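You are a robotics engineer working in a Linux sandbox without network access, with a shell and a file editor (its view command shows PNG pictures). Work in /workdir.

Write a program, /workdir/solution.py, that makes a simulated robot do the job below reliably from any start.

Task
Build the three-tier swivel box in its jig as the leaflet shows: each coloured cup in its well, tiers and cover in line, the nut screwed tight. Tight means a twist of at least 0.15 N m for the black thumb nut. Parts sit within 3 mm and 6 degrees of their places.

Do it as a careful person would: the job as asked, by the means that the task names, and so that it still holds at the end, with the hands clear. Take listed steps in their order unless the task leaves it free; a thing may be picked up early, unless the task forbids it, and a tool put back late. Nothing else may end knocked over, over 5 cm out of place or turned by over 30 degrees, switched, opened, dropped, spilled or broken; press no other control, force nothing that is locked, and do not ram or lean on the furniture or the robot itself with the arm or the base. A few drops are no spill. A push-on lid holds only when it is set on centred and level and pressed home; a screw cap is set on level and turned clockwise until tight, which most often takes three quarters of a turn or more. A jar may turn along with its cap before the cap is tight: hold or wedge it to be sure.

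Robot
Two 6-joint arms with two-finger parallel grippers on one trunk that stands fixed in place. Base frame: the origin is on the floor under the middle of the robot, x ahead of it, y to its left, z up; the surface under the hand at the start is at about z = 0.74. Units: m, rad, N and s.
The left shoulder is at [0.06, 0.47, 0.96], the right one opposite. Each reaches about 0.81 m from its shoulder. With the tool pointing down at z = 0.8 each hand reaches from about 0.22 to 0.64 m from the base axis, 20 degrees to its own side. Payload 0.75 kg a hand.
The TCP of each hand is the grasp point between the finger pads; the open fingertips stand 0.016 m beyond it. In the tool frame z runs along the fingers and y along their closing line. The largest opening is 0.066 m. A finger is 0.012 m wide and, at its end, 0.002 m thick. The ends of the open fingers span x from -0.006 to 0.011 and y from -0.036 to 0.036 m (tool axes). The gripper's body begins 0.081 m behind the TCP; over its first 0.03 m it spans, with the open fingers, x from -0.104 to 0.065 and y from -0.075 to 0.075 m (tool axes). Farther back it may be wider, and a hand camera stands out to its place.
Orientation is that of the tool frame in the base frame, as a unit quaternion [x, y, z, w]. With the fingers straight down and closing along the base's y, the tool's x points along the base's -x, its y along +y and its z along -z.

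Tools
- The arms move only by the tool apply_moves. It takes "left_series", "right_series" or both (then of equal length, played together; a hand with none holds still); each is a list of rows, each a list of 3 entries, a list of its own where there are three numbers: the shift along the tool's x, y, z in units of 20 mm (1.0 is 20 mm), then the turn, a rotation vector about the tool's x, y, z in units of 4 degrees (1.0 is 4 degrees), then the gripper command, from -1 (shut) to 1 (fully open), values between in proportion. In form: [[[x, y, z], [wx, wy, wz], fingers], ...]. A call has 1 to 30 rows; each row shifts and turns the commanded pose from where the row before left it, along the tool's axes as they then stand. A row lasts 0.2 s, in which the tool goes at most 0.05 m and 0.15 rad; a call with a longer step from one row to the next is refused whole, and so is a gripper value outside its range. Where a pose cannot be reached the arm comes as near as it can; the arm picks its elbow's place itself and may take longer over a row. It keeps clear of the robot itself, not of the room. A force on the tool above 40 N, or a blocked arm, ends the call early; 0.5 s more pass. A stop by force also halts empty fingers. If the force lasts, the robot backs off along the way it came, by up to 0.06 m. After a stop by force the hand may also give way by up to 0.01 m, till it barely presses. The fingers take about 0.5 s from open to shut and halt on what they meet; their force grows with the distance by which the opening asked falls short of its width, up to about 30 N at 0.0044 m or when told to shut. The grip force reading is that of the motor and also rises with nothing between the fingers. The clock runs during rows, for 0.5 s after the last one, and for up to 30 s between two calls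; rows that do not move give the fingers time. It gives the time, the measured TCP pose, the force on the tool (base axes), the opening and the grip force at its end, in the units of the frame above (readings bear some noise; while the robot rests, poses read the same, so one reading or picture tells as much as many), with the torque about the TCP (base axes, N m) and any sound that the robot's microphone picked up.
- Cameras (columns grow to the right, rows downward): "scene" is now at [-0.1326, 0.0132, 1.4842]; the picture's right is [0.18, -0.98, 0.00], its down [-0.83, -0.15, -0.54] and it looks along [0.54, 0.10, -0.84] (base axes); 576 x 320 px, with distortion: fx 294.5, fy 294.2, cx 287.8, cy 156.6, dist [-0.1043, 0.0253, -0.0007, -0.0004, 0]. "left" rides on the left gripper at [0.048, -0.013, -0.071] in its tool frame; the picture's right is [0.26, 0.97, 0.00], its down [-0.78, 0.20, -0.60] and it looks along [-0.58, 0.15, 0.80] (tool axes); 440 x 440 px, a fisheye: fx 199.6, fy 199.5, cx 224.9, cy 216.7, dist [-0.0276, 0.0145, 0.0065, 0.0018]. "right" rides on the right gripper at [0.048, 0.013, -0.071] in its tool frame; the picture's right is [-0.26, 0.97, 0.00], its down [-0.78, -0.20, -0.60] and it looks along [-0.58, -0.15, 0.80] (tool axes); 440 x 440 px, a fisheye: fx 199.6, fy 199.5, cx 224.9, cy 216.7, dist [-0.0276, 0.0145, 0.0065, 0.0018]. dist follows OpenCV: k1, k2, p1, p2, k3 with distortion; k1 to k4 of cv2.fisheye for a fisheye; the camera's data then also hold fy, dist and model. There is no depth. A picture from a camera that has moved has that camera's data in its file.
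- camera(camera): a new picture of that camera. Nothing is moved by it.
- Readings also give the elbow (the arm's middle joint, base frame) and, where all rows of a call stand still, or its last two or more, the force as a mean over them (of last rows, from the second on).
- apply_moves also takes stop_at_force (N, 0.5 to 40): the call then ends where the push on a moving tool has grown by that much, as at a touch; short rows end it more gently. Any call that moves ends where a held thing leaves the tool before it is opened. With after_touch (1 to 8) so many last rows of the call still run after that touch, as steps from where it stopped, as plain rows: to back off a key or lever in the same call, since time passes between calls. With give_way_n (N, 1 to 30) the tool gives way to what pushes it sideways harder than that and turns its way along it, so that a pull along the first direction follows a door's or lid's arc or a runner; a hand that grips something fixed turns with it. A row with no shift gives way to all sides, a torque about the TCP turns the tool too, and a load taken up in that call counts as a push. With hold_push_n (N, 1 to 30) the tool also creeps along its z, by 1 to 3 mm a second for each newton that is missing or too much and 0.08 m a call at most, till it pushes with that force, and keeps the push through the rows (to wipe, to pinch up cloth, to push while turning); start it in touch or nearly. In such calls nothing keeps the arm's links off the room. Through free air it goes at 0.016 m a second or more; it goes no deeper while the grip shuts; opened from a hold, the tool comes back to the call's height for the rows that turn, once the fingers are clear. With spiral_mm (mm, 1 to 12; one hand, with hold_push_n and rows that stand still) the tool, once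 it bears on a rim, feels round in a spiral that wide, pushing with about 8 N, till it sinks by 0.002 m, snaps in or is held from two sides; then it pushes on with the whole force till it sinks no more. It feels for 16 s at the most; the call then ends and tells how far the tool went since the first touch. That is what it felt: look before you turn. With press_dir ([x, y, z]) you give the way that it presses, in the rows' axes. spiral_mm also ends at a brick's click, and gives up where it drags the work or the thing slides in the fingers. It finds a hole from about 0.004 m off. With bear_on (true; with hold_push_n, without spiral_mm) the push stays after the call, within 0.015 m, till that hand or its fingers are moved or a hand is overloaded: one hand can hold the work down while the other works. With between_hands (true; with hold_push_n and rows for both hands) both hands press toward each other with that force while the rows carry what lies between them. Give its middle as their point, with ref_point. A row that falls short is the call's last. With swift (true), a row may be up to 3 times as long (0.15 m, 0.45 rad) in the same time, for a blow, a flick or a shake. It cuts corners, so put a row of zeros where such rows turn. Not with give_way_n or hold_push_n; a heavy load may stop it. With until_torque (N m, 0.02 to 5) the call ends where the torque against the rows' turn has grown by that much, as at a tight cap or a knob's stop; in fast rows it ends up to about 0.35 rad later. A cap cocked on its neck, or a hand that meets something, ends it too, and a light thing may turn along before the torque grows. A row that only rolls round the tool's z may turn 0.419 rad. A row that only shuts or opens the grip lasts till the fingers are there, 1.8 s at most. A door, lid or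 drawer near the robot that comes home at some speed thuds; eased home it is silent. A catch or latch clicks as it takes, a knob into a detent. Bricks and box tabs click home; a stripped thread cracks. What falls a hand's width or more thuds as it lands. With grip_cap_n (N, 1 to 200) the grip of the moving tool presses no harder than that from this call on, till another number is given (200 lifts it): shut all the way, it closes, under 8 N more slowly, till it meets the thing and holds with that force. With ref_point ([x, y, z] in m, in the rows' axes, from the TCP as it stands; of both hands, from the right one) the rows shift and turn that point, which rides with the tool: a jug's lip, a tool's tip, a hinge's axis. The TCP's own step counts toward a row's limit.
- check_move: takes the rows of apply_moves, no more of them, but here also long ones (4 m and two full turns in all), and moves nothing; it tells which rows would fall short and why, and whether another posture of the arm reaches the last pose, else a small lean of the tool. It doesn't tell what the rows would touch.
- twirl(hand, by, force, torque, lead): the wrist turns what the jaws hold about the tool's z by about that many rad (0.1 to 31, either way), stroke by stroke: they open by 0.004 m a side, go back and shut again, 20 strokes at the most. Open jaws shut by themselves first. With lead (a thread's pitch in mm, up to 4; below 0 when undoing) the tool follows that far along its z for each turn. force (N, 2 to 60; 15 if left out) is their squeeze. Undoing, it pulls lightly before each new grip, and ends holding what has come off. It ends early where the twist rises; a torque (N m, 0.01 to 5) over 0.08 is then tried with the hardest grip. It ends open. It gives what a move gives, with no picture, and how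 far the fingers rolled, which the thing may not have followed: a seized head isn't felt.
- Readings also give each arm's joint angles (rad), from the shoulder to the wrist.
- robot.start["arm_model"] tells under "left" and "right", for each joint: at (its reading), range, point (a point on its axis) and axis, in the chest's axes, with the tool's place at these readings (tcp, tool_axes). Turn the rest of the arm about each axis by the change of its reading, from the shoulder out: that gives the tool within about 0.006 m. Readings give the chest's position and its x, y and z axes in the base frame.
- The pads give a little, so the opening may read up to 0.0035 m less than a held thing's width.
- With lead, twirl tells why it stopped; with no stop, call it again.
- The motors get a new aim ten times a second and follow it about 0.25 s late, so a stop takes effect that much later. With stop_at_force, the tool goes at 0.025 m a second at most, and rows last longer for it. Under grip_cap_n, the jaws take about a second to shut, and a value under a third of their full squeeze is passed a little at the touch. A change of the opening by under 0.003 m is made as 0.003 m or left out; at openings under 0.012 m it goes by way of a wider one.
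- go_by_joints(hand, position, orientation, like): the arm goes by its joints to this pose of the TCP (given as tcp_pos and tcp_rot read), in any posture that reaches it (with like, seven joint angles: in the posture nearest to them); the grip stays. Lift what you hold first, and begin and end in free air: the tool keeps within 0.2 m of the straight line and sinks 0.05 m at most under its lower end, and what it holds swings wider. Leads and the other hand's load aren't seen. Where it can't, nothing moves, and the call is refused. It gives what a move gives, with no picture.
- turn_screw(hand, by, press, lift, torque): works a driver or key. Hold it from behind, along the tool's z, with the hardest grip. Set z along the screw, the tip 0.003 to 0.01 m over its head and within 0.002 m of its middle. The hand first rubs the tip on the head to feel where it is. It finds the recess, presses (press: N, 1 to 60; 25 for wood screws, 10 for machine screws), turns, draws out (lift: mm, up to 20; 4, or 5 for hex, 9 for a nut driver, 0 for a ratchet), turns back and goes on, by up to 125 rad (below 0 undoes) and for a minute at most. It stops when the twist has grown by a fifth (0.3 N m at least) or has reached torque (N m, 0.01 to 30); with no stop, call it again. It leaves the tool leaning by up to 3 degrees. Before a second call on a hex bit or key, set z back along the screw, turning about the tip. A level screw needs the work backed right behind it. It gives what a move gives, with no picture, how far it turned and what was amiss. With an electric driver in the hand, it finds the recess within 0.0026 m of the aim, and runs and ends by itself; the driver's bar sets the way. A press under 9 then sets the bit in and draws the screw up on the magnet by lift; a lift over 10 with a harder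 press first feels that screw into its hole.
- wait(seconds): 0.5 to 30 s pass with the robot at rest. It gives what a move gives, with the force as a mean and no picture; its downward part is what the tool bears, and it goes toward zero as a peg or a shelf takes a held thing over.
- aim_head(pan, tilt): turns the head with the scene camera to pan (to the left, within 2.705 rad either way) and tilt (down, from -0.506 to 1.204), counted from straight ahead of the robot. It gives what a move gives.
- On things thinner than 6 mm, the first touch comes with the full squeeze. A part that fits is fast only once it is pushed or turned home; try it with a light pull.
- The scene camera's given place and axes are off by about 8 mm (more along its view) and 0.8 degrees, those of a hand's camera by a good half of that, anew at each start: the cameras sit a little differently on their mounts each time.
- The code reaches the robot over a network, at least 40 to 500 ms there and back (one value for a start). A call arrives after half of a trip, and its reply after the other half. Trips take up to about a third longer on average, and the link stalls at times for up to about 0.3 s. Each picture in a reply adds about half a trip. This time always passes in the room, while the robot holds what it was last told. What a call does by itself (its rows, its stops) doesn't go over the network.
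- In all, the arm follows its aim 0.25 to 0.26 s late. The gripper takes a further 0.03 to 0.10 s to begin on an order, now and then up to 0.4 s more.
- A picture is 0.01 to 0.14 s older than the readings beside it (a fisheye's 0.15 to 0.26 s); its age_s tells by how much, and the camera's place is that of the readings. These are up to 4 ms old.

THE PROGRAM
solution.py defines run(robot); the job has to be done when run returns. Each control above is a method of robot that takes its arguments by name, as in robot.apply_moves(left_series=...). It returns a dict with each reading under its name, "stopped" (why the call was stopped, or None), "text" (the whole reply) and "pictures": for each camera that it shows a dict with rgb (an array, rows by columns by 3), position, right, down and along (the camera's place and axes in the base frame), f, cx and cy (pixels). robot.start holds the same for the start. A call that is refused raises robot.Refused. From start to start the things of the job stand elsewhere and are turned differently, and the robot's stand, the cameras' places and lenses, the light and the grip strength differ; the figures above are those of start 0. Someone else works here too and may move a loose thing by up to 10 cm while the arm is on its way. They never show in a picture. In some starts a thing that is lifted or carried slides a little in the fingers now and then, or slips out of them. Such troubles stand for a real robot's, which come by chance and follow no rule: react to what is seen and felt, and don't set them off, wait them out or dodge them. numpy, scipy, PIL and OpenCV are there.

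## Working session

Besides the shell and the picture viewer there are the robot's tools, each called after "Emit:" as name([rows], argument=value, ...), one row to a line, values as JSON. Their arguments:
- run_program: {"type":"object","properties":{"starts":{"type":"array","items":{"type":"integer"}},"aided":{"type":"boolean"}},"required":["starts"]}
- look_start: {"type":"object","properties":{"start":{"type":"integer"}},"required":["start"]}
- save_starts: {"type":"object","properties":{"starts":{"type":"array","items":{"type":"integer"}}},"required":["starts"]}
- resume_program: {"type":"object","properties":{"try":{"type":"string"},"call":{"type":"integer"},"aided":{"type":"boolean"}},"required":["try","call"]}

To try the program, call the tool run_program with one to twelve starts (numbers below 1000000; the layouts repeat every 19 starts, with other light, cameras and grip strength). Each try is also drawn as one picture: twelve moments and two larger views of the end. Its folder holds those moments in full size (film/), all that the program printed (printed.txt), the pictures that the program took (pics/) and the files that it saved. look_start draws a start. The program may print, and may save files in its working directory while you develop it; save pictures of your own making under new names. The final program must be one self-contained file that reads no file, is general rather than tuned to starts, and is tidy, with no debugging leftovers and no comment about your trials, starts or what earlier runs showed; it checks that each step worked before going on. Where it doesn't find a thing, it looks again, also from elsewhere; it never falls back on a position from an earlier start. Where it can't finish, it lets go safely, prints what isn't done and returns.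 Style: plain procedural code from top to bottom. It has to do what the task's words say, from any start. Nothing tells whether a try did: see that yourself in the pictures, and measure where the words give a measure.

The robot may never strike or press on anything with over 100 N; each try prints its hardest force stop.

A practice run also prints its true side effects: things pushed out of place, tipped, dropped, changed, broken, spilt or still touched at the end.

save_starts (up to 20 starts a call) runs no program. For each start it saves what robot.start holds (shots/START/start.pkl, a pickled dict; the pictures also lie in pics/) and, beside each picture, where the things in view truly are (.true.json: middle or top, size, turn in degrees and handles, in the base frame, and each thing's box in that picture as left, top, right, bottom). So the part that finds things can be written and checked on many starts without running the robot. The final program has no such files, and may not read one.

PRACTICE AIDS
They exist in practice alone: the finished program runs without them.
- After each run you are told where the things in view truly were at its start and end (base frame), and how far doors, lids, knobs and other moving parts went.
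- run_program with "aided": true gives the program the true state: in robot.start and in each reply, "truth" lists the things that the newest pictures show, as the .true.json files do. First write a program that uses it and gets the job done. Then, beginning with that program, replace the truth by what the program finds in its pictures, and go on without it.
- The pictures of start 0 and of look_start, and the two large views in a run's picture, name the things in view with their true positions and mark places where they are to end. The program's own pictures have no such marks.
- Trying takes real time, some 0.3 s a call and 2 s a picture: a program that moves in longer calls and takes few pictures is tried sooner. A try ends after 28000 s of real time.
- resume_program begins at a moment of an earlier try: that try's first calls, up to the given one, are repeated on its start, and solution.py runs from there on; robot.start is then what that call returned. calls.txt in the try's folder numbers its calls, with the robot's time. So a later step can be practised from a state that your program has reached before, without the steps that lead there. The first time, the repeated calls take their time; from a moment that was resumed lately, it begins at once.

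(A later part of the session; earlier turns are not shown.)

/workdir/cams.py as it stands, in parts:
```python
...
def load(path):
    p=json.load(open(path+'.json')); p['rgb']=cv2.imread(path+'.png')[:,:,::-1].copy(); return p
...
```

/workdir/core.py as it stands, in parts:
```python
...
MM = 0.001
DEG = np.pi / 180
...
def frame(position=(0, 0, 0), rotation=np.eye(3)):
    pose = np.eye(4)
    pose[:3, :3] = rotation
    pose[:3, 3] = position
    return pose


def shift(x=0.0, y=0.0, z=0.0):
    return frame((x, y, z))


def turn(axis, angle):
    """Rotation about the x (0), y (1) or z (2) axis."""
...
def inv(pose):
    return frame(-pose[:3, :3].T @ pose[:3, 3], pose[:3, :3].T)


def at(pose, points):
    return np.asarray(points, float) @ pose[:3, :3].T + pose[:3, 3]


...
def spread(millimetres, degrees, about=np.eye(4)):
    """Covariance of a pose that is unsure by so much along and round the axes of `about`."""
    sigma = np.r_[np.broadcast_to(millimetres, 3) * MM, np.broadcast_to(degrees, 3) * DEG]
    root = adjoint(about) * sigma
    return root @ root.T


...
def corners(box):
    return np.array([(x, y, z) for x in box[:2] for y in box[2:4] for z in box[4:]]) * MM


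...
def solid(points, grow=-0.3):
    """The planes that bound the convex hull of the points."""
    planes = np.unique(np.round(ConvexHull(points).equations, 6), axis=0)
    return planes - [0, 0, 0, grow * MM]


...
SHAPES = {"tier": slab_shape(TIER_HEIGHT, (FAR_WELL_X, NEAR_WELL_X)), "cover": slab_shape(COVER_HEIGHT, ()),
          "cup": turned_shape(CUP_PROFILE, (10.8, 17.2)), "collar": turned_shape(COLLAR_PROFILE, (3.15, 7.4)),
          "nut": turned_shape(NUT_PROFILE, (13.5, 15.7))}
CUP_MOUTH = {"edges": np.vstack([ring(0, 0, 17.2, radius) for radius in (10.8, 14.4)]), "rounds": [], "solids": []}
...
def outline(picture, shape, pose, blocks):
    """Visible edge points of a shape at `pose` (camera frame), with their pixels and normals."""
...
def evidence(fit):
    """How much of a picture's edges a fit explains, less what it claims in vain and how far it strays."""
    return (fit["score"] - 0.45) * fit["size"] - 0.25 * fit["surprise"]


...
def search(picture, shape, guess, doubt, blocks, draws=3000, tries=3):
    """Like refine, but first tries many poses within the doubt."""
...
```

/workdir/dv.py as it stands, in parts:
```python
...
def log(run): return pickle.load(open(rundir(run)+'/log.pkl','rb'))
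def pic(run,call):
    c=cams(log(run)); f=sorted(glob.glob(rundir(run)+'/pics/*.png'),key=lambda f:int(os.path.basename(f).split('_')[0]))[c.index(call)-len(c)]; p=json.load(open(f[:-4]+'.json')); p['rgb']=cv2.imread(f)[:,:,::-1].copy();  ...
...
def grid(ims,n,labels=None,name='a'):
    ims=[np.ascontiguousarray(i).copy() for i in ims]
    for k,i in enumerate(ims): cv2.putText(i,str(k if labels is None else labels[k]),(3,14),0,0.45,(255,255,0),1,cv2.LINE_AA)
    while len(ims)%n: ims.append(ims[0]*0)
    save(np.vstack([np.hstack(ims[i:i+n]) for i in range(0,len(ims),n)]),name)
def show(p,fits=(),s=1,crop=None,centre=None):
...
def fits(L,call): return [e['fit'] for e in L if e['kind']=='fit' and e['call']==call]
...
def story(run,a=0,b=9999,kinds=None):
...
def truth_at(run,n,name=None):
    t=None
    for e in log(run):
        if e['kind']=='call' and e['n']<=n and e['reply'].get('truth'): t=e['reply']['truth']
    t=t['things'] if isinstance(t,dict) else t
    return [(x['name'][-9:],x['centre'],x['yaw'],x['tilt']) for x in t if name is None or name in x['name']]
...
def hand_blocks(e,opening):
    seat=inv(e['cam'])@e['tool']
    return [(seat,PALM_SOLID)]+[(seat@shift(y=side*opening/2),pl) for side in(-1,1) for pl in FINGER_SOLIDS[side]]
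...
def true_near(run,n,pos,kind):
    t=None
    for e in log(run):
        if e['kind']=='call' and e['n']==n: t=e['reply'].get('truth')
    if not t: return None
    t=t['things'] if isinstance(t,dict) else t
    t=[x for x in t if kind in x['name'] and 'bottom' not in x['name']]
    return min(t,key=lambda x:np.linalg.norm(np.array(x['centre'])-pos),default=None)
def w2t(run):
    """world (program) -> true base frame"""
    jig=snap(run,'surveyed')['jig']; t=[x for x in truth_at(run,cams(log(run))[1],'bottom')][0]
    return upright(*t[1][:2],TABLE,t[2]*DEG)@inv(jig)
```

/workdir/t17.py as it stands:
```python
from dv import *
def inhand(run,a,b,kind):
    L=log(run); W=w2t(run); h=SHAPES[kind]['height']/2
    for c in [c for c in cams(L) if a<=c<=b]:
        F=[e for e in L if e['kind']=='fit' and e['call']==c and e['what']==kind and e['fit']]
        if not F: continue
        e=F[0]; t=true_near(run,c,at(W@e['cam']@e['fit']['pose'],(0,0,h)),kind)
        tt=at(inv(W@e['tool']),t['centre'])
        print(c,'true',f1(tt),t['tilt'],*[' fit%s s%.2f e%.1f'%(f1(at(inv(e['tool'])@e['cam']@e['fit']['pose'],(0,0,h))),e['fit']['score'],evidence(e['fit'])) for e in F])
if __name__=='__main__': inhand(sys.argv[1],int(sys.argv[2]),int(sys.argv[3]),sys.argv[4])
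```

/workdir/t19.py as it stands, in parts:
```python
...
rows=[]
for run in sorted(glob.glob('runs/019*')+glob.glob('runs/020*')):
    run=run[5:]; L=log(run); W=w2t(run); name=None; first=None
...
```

```bash
cd /workdir && python - <<'E'
from dv import *
for r in ('020_start229','020_start231','020_start246','020_start238','019_start209','019_start213'):
    L=log(r)
    for i,e in enumerate(L):
        if e['kind']=='say' and e['what']=='LOST':
            leg=[x for x in L[:i] if x['kind']=='leg'][-1]
            print(r[-3:],leg['name'],end=''); story(r,leg['n'],e['n'])
            print('   ',[x['reply']['stopped'] for x in L[:i] if x['kind']=='call' and x['n']>leg['n'] and x['reply'].get('stopped')])
story('020_start231',80,125)
E
python t17.py 020_start231 84 112 tier
```

```text
229 blue cup y seat0.80[-0.8,1.0,-0.8],1.5
179 blue cup l  t12 c0.5: p0.25/0.3,0.0 LOST
    []
231 pale tier y home0.84[0.0,-0.1,1.3]
76 pale tier l STAGE t0 c3.8: p0.32/22.4,0.1 LOST
    []
246 red cup missing []
38 red cup r  t12 c0.3: p0.32/7.9,-0.0 LOST
    []
238 blue cup y seat0.75[-1.4,-0.9,-0.7],0.9
174 blue cup l  t30 c2.2: p0.32/3.0,-0.0 LOST
    []
238 purple cup y home0.56[-0.9,1.1,-0.3]
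200 purple cup l  t42 c3.4: p0.85/1.7,0.6 p0.71/0.9,0.7 p0.72/0.6,0.3 G[0.3,1.1,-1.2] SLID[4.1,0.4,-1.4][-0.3,1.8,0.0] yy p0.68/0.2,-0.2 L@214[1.1,0.3,12.8] y home0.48[0.4,-2.6,0.4] LOST
    []
209 yellow cup y home0.89[-0.4,-1.0,0.9]
57 yellow cup l  t40 c4.1: p0.22/7.9,0.4 LOST
    []
213 green cup y seat0.86[0.2,0.8,0.9],1.3
131 green cup l  t32 c2.4: p0.22/11.1,-0.0 LOST
    []
 p0.32/22.4,0.1 LOST
84 pale tier l STAGE t0 c3.8: p0.73/0.1,-1.0 p0.70/0.2,-0.0 p0.71/0.2,-0.2 G[0.7,-0.0,0.9]
99 pale tier r  t0 c0.7: p0.89/1.7,-0.5 p0.86/0.3,-0.2 p0.84/0.3,-0.3 G[-1.1,-0.2,-0.9] yy yy L@119[0.0,-0.1,3.5] dip1.4/[-2.0,0.3,-1.9] dip10.2/[-1.4,0.1,-10.9] D[1.2,0.9,51.8] D[1.9,0.9,39.6]
84 true [-33.8, 25.3, 167.4] 0  fit[-34.1, 25.1, 167.2] s0.62 e29.7  fit[-33.9, 25.0, 167.1] s0.86 e71.7
87 true [-0.2, 0.7, 56.4] 0  fit[-0.3, 0.3, 57.1] s0.73 e78.3
89 true [1.7, -0.0, 24.3] 0  fit[1.4, -0.5, 25.0] s0.70 e80.0
91 true [3.6, 0.4, 12.5] 0  fit[3.4, -0.3, 13.4] s0.71 e85.8
94 true [3.7, 0.5, 12.4] 0  fit[3.6, 0.5, 13.4] s0.69 e74.3  fit[3.6, 0.5, 13.4] s0.69 e74.7
96 true [3.8, 0.3, 20.7] 3  fit[3.8, 0.5, 19.6] s0.68 e48.3  fit[3.9, 0.5, 19.8] s0.69 e68.5
103 true [-52.1, -2.9, 54.5] 0  fit[-50.9, -3.7, 54.5] s0.89 e106.4
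105 true [-47.1, -0.5, 26.0] 0  fit[-46.1, -1.5, 26.1] s0.86 e108.0
109 true [-47.7, -0.3, 11.3] 0  fit[-46.8, -1.1, 11.8] s0.84 e105.8
112 true [-48.0, -0.5, 10.3] 0  fit[-46.8, -0.8, 11.7] s0.83 e100.0  fit[-46.8, -0.8, 11.7] s0.83 e100.5
```

```bash
cd /workdir && cat > t20.py <<'E'
from dv import *
rows=pickle.load(open('held.pkl','rb'))
for kind in ('cup','collar','nut','tier','cover'):
  for first in (True,False):
    R=[r for r in rows if r['kind']==kind and r['first']==first]
    out=''
    for lab,get in (('guess',lambda r:r['guess']),('narrow',lambda r:r['fit'][0]),('wide',lambda r:r['fit'][1])):
        E=[]
        for r in R:
            up=r['down']; fw=np.cross((0,1,0),up); fw/=np.linalg.norm(fw); d=get(r)-r['true']
            E.append([d@fw,d[1],d@up])
        E=np.array(E)*1000; out+=' %s %s±%s'%(lab,E.mean(0).round(1),E.std(0).round(1))
    print(kind,'1st' if first else 'later',len(R),out)
E
python t20.py | sed 's/  */ /g'
```

```text
cup 1st 104 guess [-0.1 0.3 -0.3]±[1. 0.9 1. ] narrow [-0.3 0.2 0.4]±[0.8 0.6 0.9] wide [-0.5 0.2 0.5]±[0.8 0.6 0.9]
cup later 104 guess [ 0. 0.2 -0.5]±[0.9 0.8 0.7] narrow [-0.2 0.1 0.2]±[0.9 0.5 0.7] wide [-0.7 0.1 0.6]±[1.3 0.5 0.9]
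collar 1st 14 guess [ 0.3 -0.1 -0.5]±[0.8 0.7 0.4] narrow [ 0.6 0. -0.4]±[0.7 0.6 0.6] wide [ 1. 0.1 -0.8]±[0.8 0.7 1.1]
collar later 109 guess [ 0.9 -0.1 -0.8]±[0.6 0.5 0.5] narrow [ 1.1 0. -0.7]±[0.6 0.4 0.6] wide [ 1.7 0.1 -0.9]±[1.1 0.4 0.7]
nut 1st 13 guess [ 1.6 0.1 -1.7]±[1. 0.6 0.6] narrow [ 1.7 -0.1 -1.1]±[1.1 0.5 0.5] wide [ 1.7 -0.1 -1. ]±[1.2 0.6 0.5]
nut later 48 guess [ 1.6 -0.2 -2.1]±[0.9 0.6 0.5] narrow [ 1.6 -0.4 -1.5]±[1. 0.4 0.5] wide [ 1.5 -0.3 -1.4]±[1. 0.4 0.6]
tier 1st 45 guess [-0.1 0.2 -0.7]±[0.8 0.9 1. ] narrow [ 0. 0.1 -0.4]±[0.7 0.6 0.7] wide [ 0. 0.1 -0.6]±[0.7 0.6 1.2]
tier later 172 guess [ 0.2 -0.1 -0.4]±[0.7 0.9 1.4] narrow [ 0.2 -0. -0.5]±[0.7 0.6 0.7] wide [ 0.2 -0. -0.8]±[0.7 0.5 1.3]
cover 1st 16 guess [ 0.1 0.2 -0.5]±[0.7 1.1 0.8] narrow [ 0.2 0.3 -0.1]±[0.7 0.7 0.6] wide [ 0.2 0.3 -0.1]±[0.7 0.7 0.6]
cover later 95 guess [-0.1 -0.2 0.2]±[0.7 0.7 1.3] narrow [-0.1 0.1 -0.2]±[0.6 0.4 0.5] wide [-0.1 0.1 -0.2]±[0.5 0.4 0.4]
```

```bash
cd /workdir && cat > t21.py <<'E'
from dv import *
rows=pickle.load(open('held.pkl','rb')); kind=sys.argv[1]; H=float(sys.argv[2])*MM
R=[r for r in rows if r['kind']==kind and r['first']][:14:int(sys.argv[3])]
ims=[]
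for r in R[:8]:
    p=pic(r['run'],r['call']); W=w2t(r['run']); e=r['e']
    c=at(e['tool'],r['true']); pose=inv(e['cam'])@frame(c-[0,0,H])
    pts,pix,_=outline(p,SHAPES[kind],pose,[])
    ims.append(show(p,[dict(pose=pose,points=pts,weights=np.zeros(len(pts))),e['fit']],4 if kind!='collar' else 6,360))
grid(ims,4)
E
python t21.py nut 12 1
```

```text
(no output)
```

View /workdir/v/a.png

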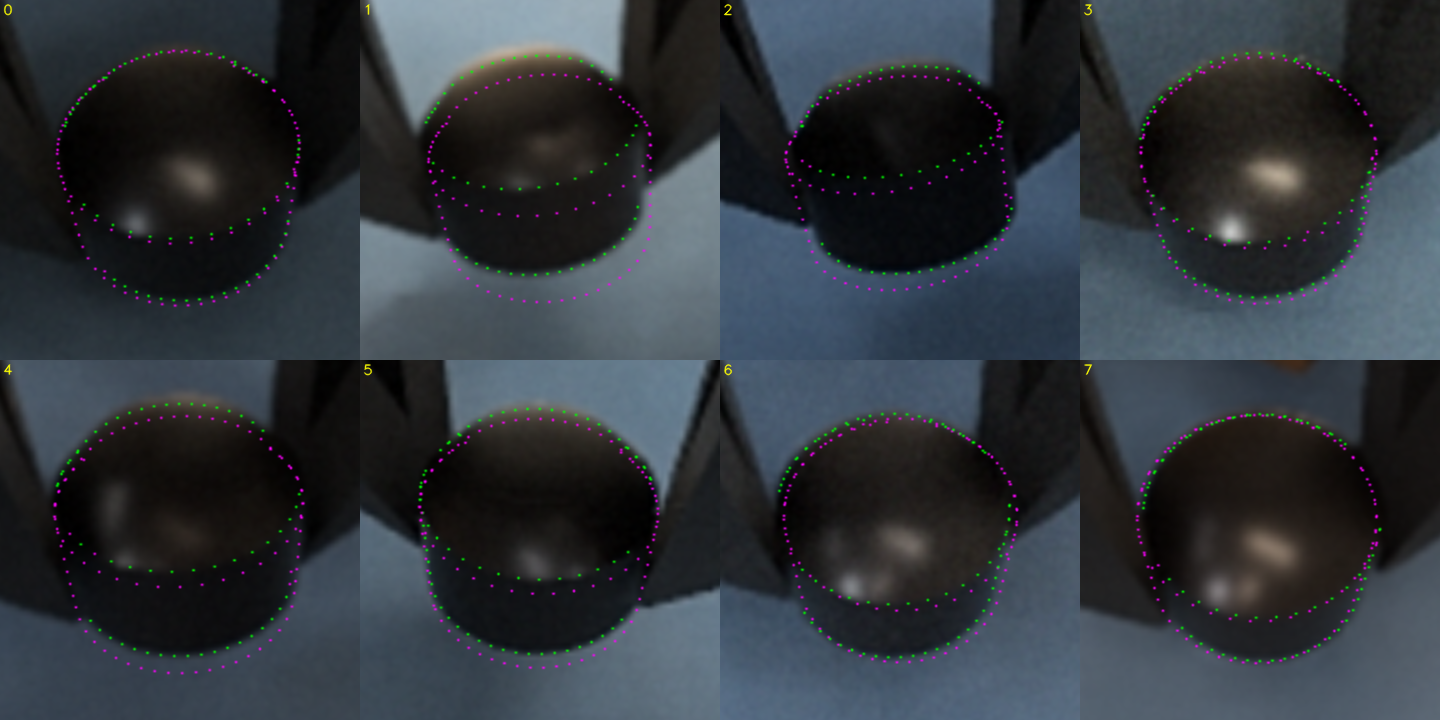

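```bash
cd /workdir && cat > t22.py <<'E'
from dv import *
rows=pickle.load(open('held.pkl','rb'))
for kind,H in (('nut',12),('collar',4),('cup',8.3)):
    A=[];b=[];al=[]
    for r in rows:
        if r['kind']!=kind or (not r['first'] and kind=='collar' and len(b)%3): 
            if r['kind']==kind: b.append(np.nan); A.append(np.nan); al.append(np.nan)
            continue
        up=r['down']; fw=np.cross((0,1,0),up); fw/=np.linalg.norm(fw)
        foot=r['fit'][1]-up*SHAPES[kind]['height']/2; d=foot-(r['true']-up*H*MM)
        v=r['true']-r['seat'][:3,3]; dist=np.linalg.norm(v); v/=dist; n=np.cross(v,(0,1,0)); n/=np.linalg.norm(n); n*=np.sign(n@up) if abs(n@up)>1e-3 else 1
        A.append(n@up); b.append(d@n*1000); al.append(d@v*1000)
    A,b,al=[np.array(x)[np.isfinite(x)] for x in (A,b,al)]
    k=A@b/(A@A); print(kind,len(b),'dz %.2f'%k,'res %.2f'%np.std(b-k*A),'line',np.polyfit(A,b,1).round(2),'along view %.2f±%.2f'%(al.mean(),al.std()),'n_up',np.percentile(A,[5,50,95]).round(2))
E
python t22.py; grep -h -A12 '"brass collar"\|thumb nut' shots/0/pics/000_scene.true.json | tr -d ' \n' | cut -c1-1500
```

```text
nut 61 dz 1.50 res 0.52 line [ 2.98 -0.97] along view 1.33±1.02 n_up [0.49 0.58 0.88]
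collar 49 dz 0.32 res 0.39 line [0.26 0.05] along view 1.71±1.26 n_up [0.26 0.77 0.95]
cup 208 dz -0.29 res 0.70 line [ 0.06 -0.26] along view -0.57±1.27 n_up [0.19 0.71 0.91]
{"time_s":0.0,"things":[{"name":"paletier","centre":[0.544,0.073,0.751],"size":[0.124,0.05,0.023],"yaw":164.0,"tilt":0,"foot_top_z":[0.74,0.763],"box":[298,88,326,122]},{"name":"darktier","centre":[0.498,-0.336,0.751],"size":[0.124,0.05,0.023],"yaw":-18.0,"tilt":0,"foot_top_z":[0.74,0.763],"box":[424,114,451,151]},{"name":"swivelcover","centre":[0.369,-0.339,0.746],"size":[0.124,0.05,0.012],"yaw":-113.0,"tilt":0,"foot_top_z":[0.74,0.752],"box":[419,152,465,185]},{"name":"littlelacqueredcup","centre":[0.593,-0.182,0.748],"size":[0.033,0.033,0.017],"yaw":-72.0,"tilt":0,"foot_top_z":[0.74,0.757],"box":[384,99,394,109]},{"name":"littlelacqueredcup","centre":[0.42,0.304,0.748],"size":[0.033,0.033,0.017],"yaw":-126.0,"tilt":0,"foot_top_z":[0.74,0.757],"box":[229,119,240,129]},{"name":"littlelacqueredcup","centre":[0.414,-0.169,0.748],"size":[0.033,0.033,0.017],"yaw":-60.0,"tilt":0,"foot_top_z":[0.74,0.757],"box":[380,141,391,152]},{"name":"littlelacqueredcup","centre":[0.492,-0.238,0.748],"size":[0.033,0.033,0.017],"yaw":-30.0,"tilt":0,"foot_top_z":[0.74,0.757],"box":[401,125,412,135]},{"name":"littlelacqueredcup","centre":[0.373,0.193,0.748],"size":[0.033,0.033,0.017],"yaw":122.0,"tilt":0,"foot_top_z":[0.74,0.757],"box":[260,135,271,146]},{"name":"littlelacqueredcup","centre":[0.356,-0.072,0.748],"size":[0.033,0.033,0.017],"yaw":14.0,"tilt":0,"foot_top_z":[0.74,0.757],"box":[346,153,358,164]},{"name":"brasscollar","centre":[0.408,-0.094,0.744],"size":[0.018,0.018,0.008],"yaw":-38.
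```

```bash
cd /workdir && python - <<'E'
import json
for x in json.load(open('shots/0/pics/000_scene.true.json'))['things'][-4:]: print(x['name'],x['size'],x['foot_top_z'])
from dv import *
L=log('020_start231'); t=[e for e in L if e['kind']=='call' and e['reply'].get('truth')][-1]['reply']['truth']
t=t['things'] if isinstance(t,dict) else t
for x in t:
    if 'nut' in x['name'] or 'collar' in x['name'] or 'cover' in x['name'] or 'bottom' in x['name']: print(x['name'],x['centre'],x['size'],x.get('foot_top_z'))
E
```

```text
little lacquered cup [0.033, 0.033, 0.017] [0.74, 0.757]
brass collar [0.018, 0.018, 0.008] [0.74, 0.748]
black thumb nut [0.027, 0.027, 0.024] [0.74, 0.763]
bottom tier [0.124, 0.05, 0.098] [0.744, 0.842]
swivel cover [0.45, -0.07, 0.819] [0.124, 0.05, 0.012] [0.813, 0.825]
brass collar [0.449, -0.12, 0.829] [0.018, 0.018, 0.008] [0.825, 0.833]
black thumb nut [0.45, -0.12, 0.845] [0.027, 0.027, 0.024] [0.833, 0.856]
```

```bash
cd /workdir && python - <<'E'
from dv import *
rows=pickle.load(open('held.pkl','rb'))
for kind in ('cup','collar','nut','tier','cover'):
    S=np.array([max(r['score']) for r in rows if r['kind']==kind]); print(kind,len(S),np.percentile(S,[0,2,10,50]).round(2))
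for run in sorted(glob.glob('runs/019*')+glob.glob('runs/020*')):
    L=log(run[5:]); s=[e['what'] for e in L if e['kind']=='say']
    t=[x for x in s if x.startswith('|')]
    if t:
        k=len(s)-1-s[::-1].index(t[-1]); j=len(s)-1-s[::-1].index(t[-2])
        print(run[-3:],' '.join(x for x in s[j:] if x[0] in '|0-' or x.startswith('seat')), '| home',min(float(x[4:8]) for x in s if x.startswith('home')), 'line',min([float(x[4:8]) for x in s if x.startswith('line')] or [0]))
E
```

```text
cup 208 [0.62 0.71 0.76 0.83]
collar 123 [0.67 0.7  0.72 0.78]
nut 61 [0.75 0.75 0.77 0.81]
tier 217 [0.65 0.68 0.72 0.77]
cover 111 [0.75 0.76 0.78 0.84]
209 | 6.2 0.04 0.19 0.15 0.23 0.26 0.23 0.26 0.09 0.15 0.12 0.18 0.24 | 6.9 0.21 0.22 0.24 0.25 0.32 0.15 0.21 0.01 0.15 0.22 0.27 0.27 seat0.84[0.9,-0.3,0.2],90.5 | home 0.87 line 0.82
211 | 6.2 0.18 0.22 0.26 0.13 0.13 0.33 | 6.5 0.35 seat0.82[-2.2,0.7,-1.2],89.7 | home 0.84 line 0.77
213 | 6.9 0.02 0.07 0.06 0.24 0.34 | 7.1 0.12 0.07 0.21 0.28 0.27 seat0.83[-0.1,1.2,-0.0],90.9 | home 0.81 line 0.76
214 | 5.5 0.07 seat0.76[-2.1,-1.4,6.8],89.8 | 5.6 0.28 0.53 seat0.80[-3.5,-0.8,7.2],89.8 | home 0.67 line 0.58
215 | 5.6 0.09 0.06 0.02 -0.00 0.03 0.04 0.02 0.10 | 6.0 0.08 0.20 0.19 0.21 0.34 0.22 0.27 seat0.80[0.8,2.1,-0.1],89.9 | home 0.82 line 0.75
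225 | 6.4 0.16 0.06 0.09 0.18 0.19 0.31 0.22 0.14 | 6.8 0.24 0.14 0.16 0.27 0.22 0.29 seat0.85[1.5,-0.3,0.9],90.9 | home 0.87 line 0.81
229 | 6.2 0.17 0.18 0.22 0.18 0.18 0.21 0.12 0.15 0.15 0.17 0.20 0.25 | 6.9 0.17 0.20 0.32 0.32 seat0.86[-1.5,-0.0,-0.1],89.1 | home 0.87 line 0.83
231 | 5.3 0.03 0.07 0.06 0.08 seat0.86[-1.6,0.8,-0.8],90.5 | 5.6 0.10 0.05 0.05 0.04 0.06 0.05 0.07 0.10 0.23 0.32 0.36 seat0.84[0.2,-0.2,-0.9],90.5 | home 0.84 line 0.81
237 | 5.8 -0.02 0.07 0.01 0.00 0.17 0.29 | 6.1 0.28 seat0.84[-2.0,0.4,-0.6],89.9 | home 0.84 line 0.76
241 | 5.6 0.08 0.11 -0.00 0.11 0.02 0.07 0.06 0.12 0.21 0.22 0.25 0.19 | 6.2 0.22 0.30 0.28 seat0.87[-1.0,0.2,0.7],89.0 | home 0.86 line 0.78
242 | 5.3 0.04 0.09 0.08 0.06 seat0.89[-0.8,-0.2,-0.8],90.9 | 5.6 0.02 0.12 0.03 0.11 0.07 0.04 0.07 0.12 0.11 0.29 0.35 seat0.85[0.1,-0.1,-0.5],90.9 | home 0.8 line 0.82
243 | 5.3 0.02 0.07 0.04 0.09 seat0.87[-0.8,0.2,-0.4],90.0 | 5.6 0.05 0.08 0.06 0.03 0.03 0.10 0.07 0.15 0.16 0.29 0.32 seat0.77[0.3,0.7,-0.8],90.0 | home 0.84 line 0.82
245 | 5.6 0.08 0.05 0.00 0.05 -0.01 0.08 0.08 0.12 0.18 0.20 0.34 0.24 | 6.2 0.29 seat0.78[-1.4,-1.0,-1.8],90.4 | home 0.63 line 0.67
```

```bash
cd /workdir && cat > t23.py <<'E'
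from dv import *
for run in sys.argv[1:]:
    run=os.path.basename(glob.glob('runs/*start'+run)[-1]); L=log(run); n0=[e['n'] for e in L if e['kind']=='snap' and e['tag']=='tighten'][0]; o=run[-3:]+' grip%.0f'%max(e['reply'].get('right_grip_force',0) for e in L if e['kind']=='call')
    for e in L:
        if e.get('n',0)<n0: continue
        if e['kind']=='say' and e['what'][0] in '|0-': o+=' '+e['what']
        if e['kind']=='call' and e['name']=='camera': o+=' <%s>'%[x[2] for x in truth_at(run,e['n'],'nut')]
    print(o)
E
python t23.py 209 229 241 245 231 225
```

```text
209 grip34 <[-143.0]> <[-143.0]> | 5.6 <[-143.0]> 0.03 0.09 0.02 0.04 0.08 0.01 0.04 0.07 0.14 0.27 0.23 0.14 | 6.2 <[13.0]> 0.04 0.19 0.15 0.23 0.26 0.23 0.26 0.09 0.15 0.12 0.18 0.24 | 6.9 <[8.0]> 0.21 0.22 0.24 0.25 0.32 0.15 0.21 0.01 0.15 0.22 0.27 0.27 <[4.0]> <[4.0]>
229 grip21 <[-34.0]> <[-34.0]> | 5.6 <[-34.0]> 0.10 0.03 0.08 0.08 0.08 0.08 0.12 0.07 0.13 0.20 0.12 0.18 | 6.2 <[128.0]> 0.17 0.18 0.22 0.18 0.18 0.21 0.12 0.15 0.15 0.17 0.20 0.25 | 6.9 <[123.0]> 0.17 0.20 0.32 0.32 <[122.0]> <[122.0]>
241 grip23 <[-45.0]> <[-45.0]> | 5.6 <[-45.0]> 0.08 0.11 -0.00 0.11 0.02 0.07 0.06 0.12 0.21 0.22 0.25 0.19 | 6.2 <[115.0]> 0.22 0.30 0.28 <[114.0]> <[114.0]>
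245 grip33 <[136.0]> <[136.0]> | 5.6 <[136.0]> <[136.0]> 0.08 0.05 0.00 0.05 -0.01 0.08 0.08 0.12 0.18 0.20 0.34 0.24 | 6.2 <[-73.0]> 0.29 <[-73.0]> <[-73.0]>
231 grip34 <[-98.0]> <[-98.0]> | 5.6 <[-98.0]> 0.10 0.05 0.05 0.04 0.06 0.05 0.07 0.10 0.23 0.32 0.36 <[51.0]> <[51.0]>
225 grip29 <[81.0]> <[81.0]> | 5.5 <[81.0]> 0.01 0.02 0.01 -0.04 0.04 0.05 0.00 0.02 | 5.9 <[-67.0]> 0.10 0.08 0.09 0.25 0.19 0.22 0.23 0.19 | 6.4 <[-142.0]> 0.16 0.06 0.09 0.18 0.19 0.31 0.22 0.14 | 6.8 <[-144.0]> 0.24 0.14 0.16 0.27 0.22 0.29 <[-147.0]> <[-147.0]>
```

```bash
cd /workdir && cat > t24.py <<'E'
from dv import *
def cocked(seat,heading,angle=35*DEG):
    middle=shift(z=8.6*MM)
    return shift(z=(11.2*np.sin(angle)+8.6*np.cos(angle)-8.6)*MM)@seat@middle@turn(2,heading)@turn(1,-angle)@inv(middle)
CUP=dict(SHAPES['cup'],edges=CUP_MOUTH['edges'])
out=[]
for run in ['020_start238','020_start245','019_start214','020_start242','019_start213','020_start229']:
    L=log(run); o=run[-3:]
    for i,e in enumerate(L):
        if e['kind']=='call' and 't' in e['reply']: last=e['reply']
        if e['kind']=='say' and e['what'].startswith('home'):
            f=L[i-1]; p=pic(run,f['call']); p['pose']=f['cam']; seat=f['cam']@f['guess']
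            blocks=hand_blocks(f,last[p['name']+'_gripper_width'])+[(f['guess'],solid(corners((-40,40,-40,40,0,19))))]
            F=[search(p,CUP,inv(p['pose'])@cocked(seat,h*DEG),spread(1.0,(6,6,0.01),shift(z=8.6*MM)),blocks,300,1) for h in range(0,360,30)]
            S=[x['score'] if x else 0 for x in F]; k=int(np.argmax(S))
            o+=' | %.2f e%.0f ck %.2f e%.0f h%d'%(f['fit']['score'],evidence(f['fit']),S[k],evidence(F[k]),k*30)
            if S[k]>0.6: out.append(show(p,[F[k]],3,300))
    print(o)
grid(out[:8],4)
E
python t24.py
```

```text
238 | 0.89 e29 ck 0.65 e4 h90 | 0.88 e30 ck 0.87 e-447 h180 | 0.88 e32 ck 0.87 e22 h210 | 0.85 e28 ck 0.82 e21 h120 | 0.56 e8 ck 0.76 e14 h30 | 0.48 e1 ck 0.84 e0 h210
245 | 0.74 e20 ck 0.67 e4 h270 | 0.77 e22 ck 0.58 e-7 h300 | 0.74 e19 ck 0.59 e-15 h30 | 0.79 e23 ck 0.80 e10 h120 | 0.63 e12 ck 0.70 e-5 h0 | 0.75 e21 ck 0.62 e2 h60
214 | 0.67 e15 ck 0.84 e25 h330 | 0.70 e16 ck 0.62 e1 h300 | 0.90 e31 ck 0.88 e15 h120 | 0.72 e18 ck 0.62 e7 h330 | 0.88 e30 ck 0.88 e-218 h180 | 0.85 e28 ck 0.85 e-9 h180
242 | 0.87 e30 ck 0.87 e-63 h180 | 0.80 e24 ck 0.83 e20 h180 | 0.88 e31 ck 0.65 e-10 h90 | 0.88 e30 ck 0.71 e-97 h330 | 0.88 e30 ck 0.88 e-31 h150 | 0.89 e31 ck 0.88 e-115 h150
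213 | 0.84 e27 ck 0.85 e-63 h210 | 0.83 e26 ck 0.83 e-245 h150 | 0.84 e27 ck 0.63 e3 h60 | 0.85 e27 ck 0.76 e5 h0 | 0.81 e25 ck 0.82 e-433 h210 | 0.85 e28 ck 0.76 e5 h0
229 | 0.87 e29 ck 0.87 e-30 h120 | 0.89 e31 ck 0.89 e-1 h180 | 0.90 e31 ck 0.89 e-35 h150 | 0.87 e29 ck 0.87 e-4 h150 | 0.89 e31 ck 0.89 e6 h180 | 0.88 e29 ck 0.88 e-575 h180
```

View /workdir/v/a.png

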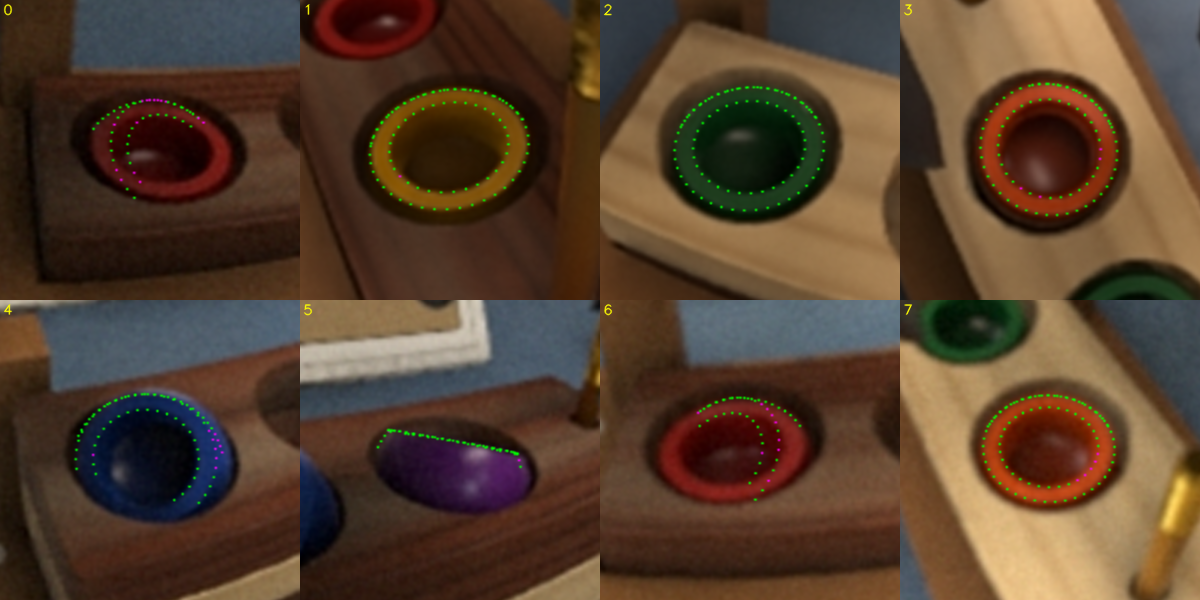

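```bash
cd /workdir && python - <<'E'
from dv import *
for run in sorted(glob.glob('runs/019*')+glob.glob('runs/020*')):
    run=run[5:]; L=log(run); o=run[-3:]; W=w2t(run)
    for i,e in enumerate(L):
        if e['kind']=='say' and e['what'].startswith('home'):
            f=L[i-1]; t=true_near(run,f['call'],at(W@f['cam']@f['guess'],(0,0,0.0086)),'cup')
            lined=[x for x in L[:i] if x['kind']=='lined'][-1]
            o+=' | %.2f t%d z%.0f'%(f['fit']['score'],t['tilt'],t['centre'][2]*1000-740)
    print(o)
L=log('019_start214'); c=[L[i-1]['call'] for i,e in enumerate(L) if e['kind']=='say' and e['what'].startswith('home')]
L2=log('020_start245'); c2=[L2[i-1]['call'] for i,e in enumerate(L2) if e['kind']=='say' and e['what'].startswith('home')]
grid([show(pic('019_start214',k),fits(L,k)[-1:],3,300) for k in (c[0],c[1],c[3])]+[show(pic('020_start245',k),fits(L2,k)[-1:],3,300) for k in c2[4:5]],4)
E
```

```text
209 | 0.89 t0 z16 | 0.88 t0 z16 | 0.88 t0 z39 | 0.88 t0 z39 | 0.88 t0 z62 | 0.87 t0 z62
211 | 0.84 t0 z16 | 0.89 t0 z16 | 0.89 t0 z39 | 0.87 t0 z39 | 0.84 t0 z62 | 0.87 t0 z62
213 | 0.84 t0 z16 | 0.83 t0 z16 | 0.84 t0 z39 | 0.85 t0 z39 | 0.81 t0 z62 | 0.85 t0 z62
214 | 0.67 t29 z21 | 0.70 t0 z16 | 0.90 t0 z39 | 0.72 t0 z39 | 0.88 t0 z62 | 0.85 t0 z62
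215 | 0.86 t0 z16 | 0.90 t0 z16 | 0.89 t0 z39 | 0.82 t0 z39 | 0.88 t0 z62 | 0.90 t0 z62
220 | 0.84 t0 z16 | 0.86 t0 z16 | 0.89 t0 z39 | 0.87 t0 z39
221 | 0.87 t0 z16 | 0.87 t0 z16 | 0.87 t0 z39
225 | 0.88 t0 z16 | 0.87 t0 z16 | 0.90 t0 z39 | 0.89 t0 z39 | 0.88 t0 z62 | 0.87 t0 z62
229 | 0.87 t0 z16 | 0.89 t0 z16 | 0.90 t0 z39 | 0.87 t0 z39 | 0.89 t0 z62 | 0.88 t0 z62
231 | 0.87 t0 z16 | 0.84 t0 z16 | 0.89 t0 z39 | 0.87 t0 z39 | 0.86 t0 z62 | 0.89 t0 z62
236 | 0.84 t0 z16 | 0.75 t0 z16 | 0.90 t0 z39 | 0.86 t0 z39 | 0.85 t0 z62 | 0.89 t0 z62
237 | 0.84 t0 z16 | 0.87 t0 z16 | 0.89 t0 z39 | 0.89 t0 z39 | 0.87 t0 z62 | 0.88 t0 z62
238 | 0.89 t0 z16 | 0.88 t0 z16 | 0.88 t0 z39 | 0.85 t0 z39 | 0.56 t35 z68 | 0.48 t36 z68
241 | 0.87 t0 z16 | 0.88 t0 z16 | 0.86 t0 z39 | 0.86 t0 z39 | 0.88 t0 z62 | 0.89 t0 z62
242 | 0.87 t0 z16 | 0.80 t0 z16 | 0.88 t0 z39 | 0.88 t0 z39 | 0.88 t0 z62 | 0.89 t0 z62
243 | 0.87 t0 z16 | 0.86 t0 z16 | 0.89 t0 z39 | 0.89 t0 z39 | 0.84 t0 z62 | 0.88 t0 z62
245 | 0.74 t0 z16 | 0.77 t0 z16 | 0.74 t0 z39 | 0.79 t0 z39 | 0.63 t0 z62 | 0.75 t0 z62
246 | 0.86 t0 z16 | 0.80 t0 z16
```

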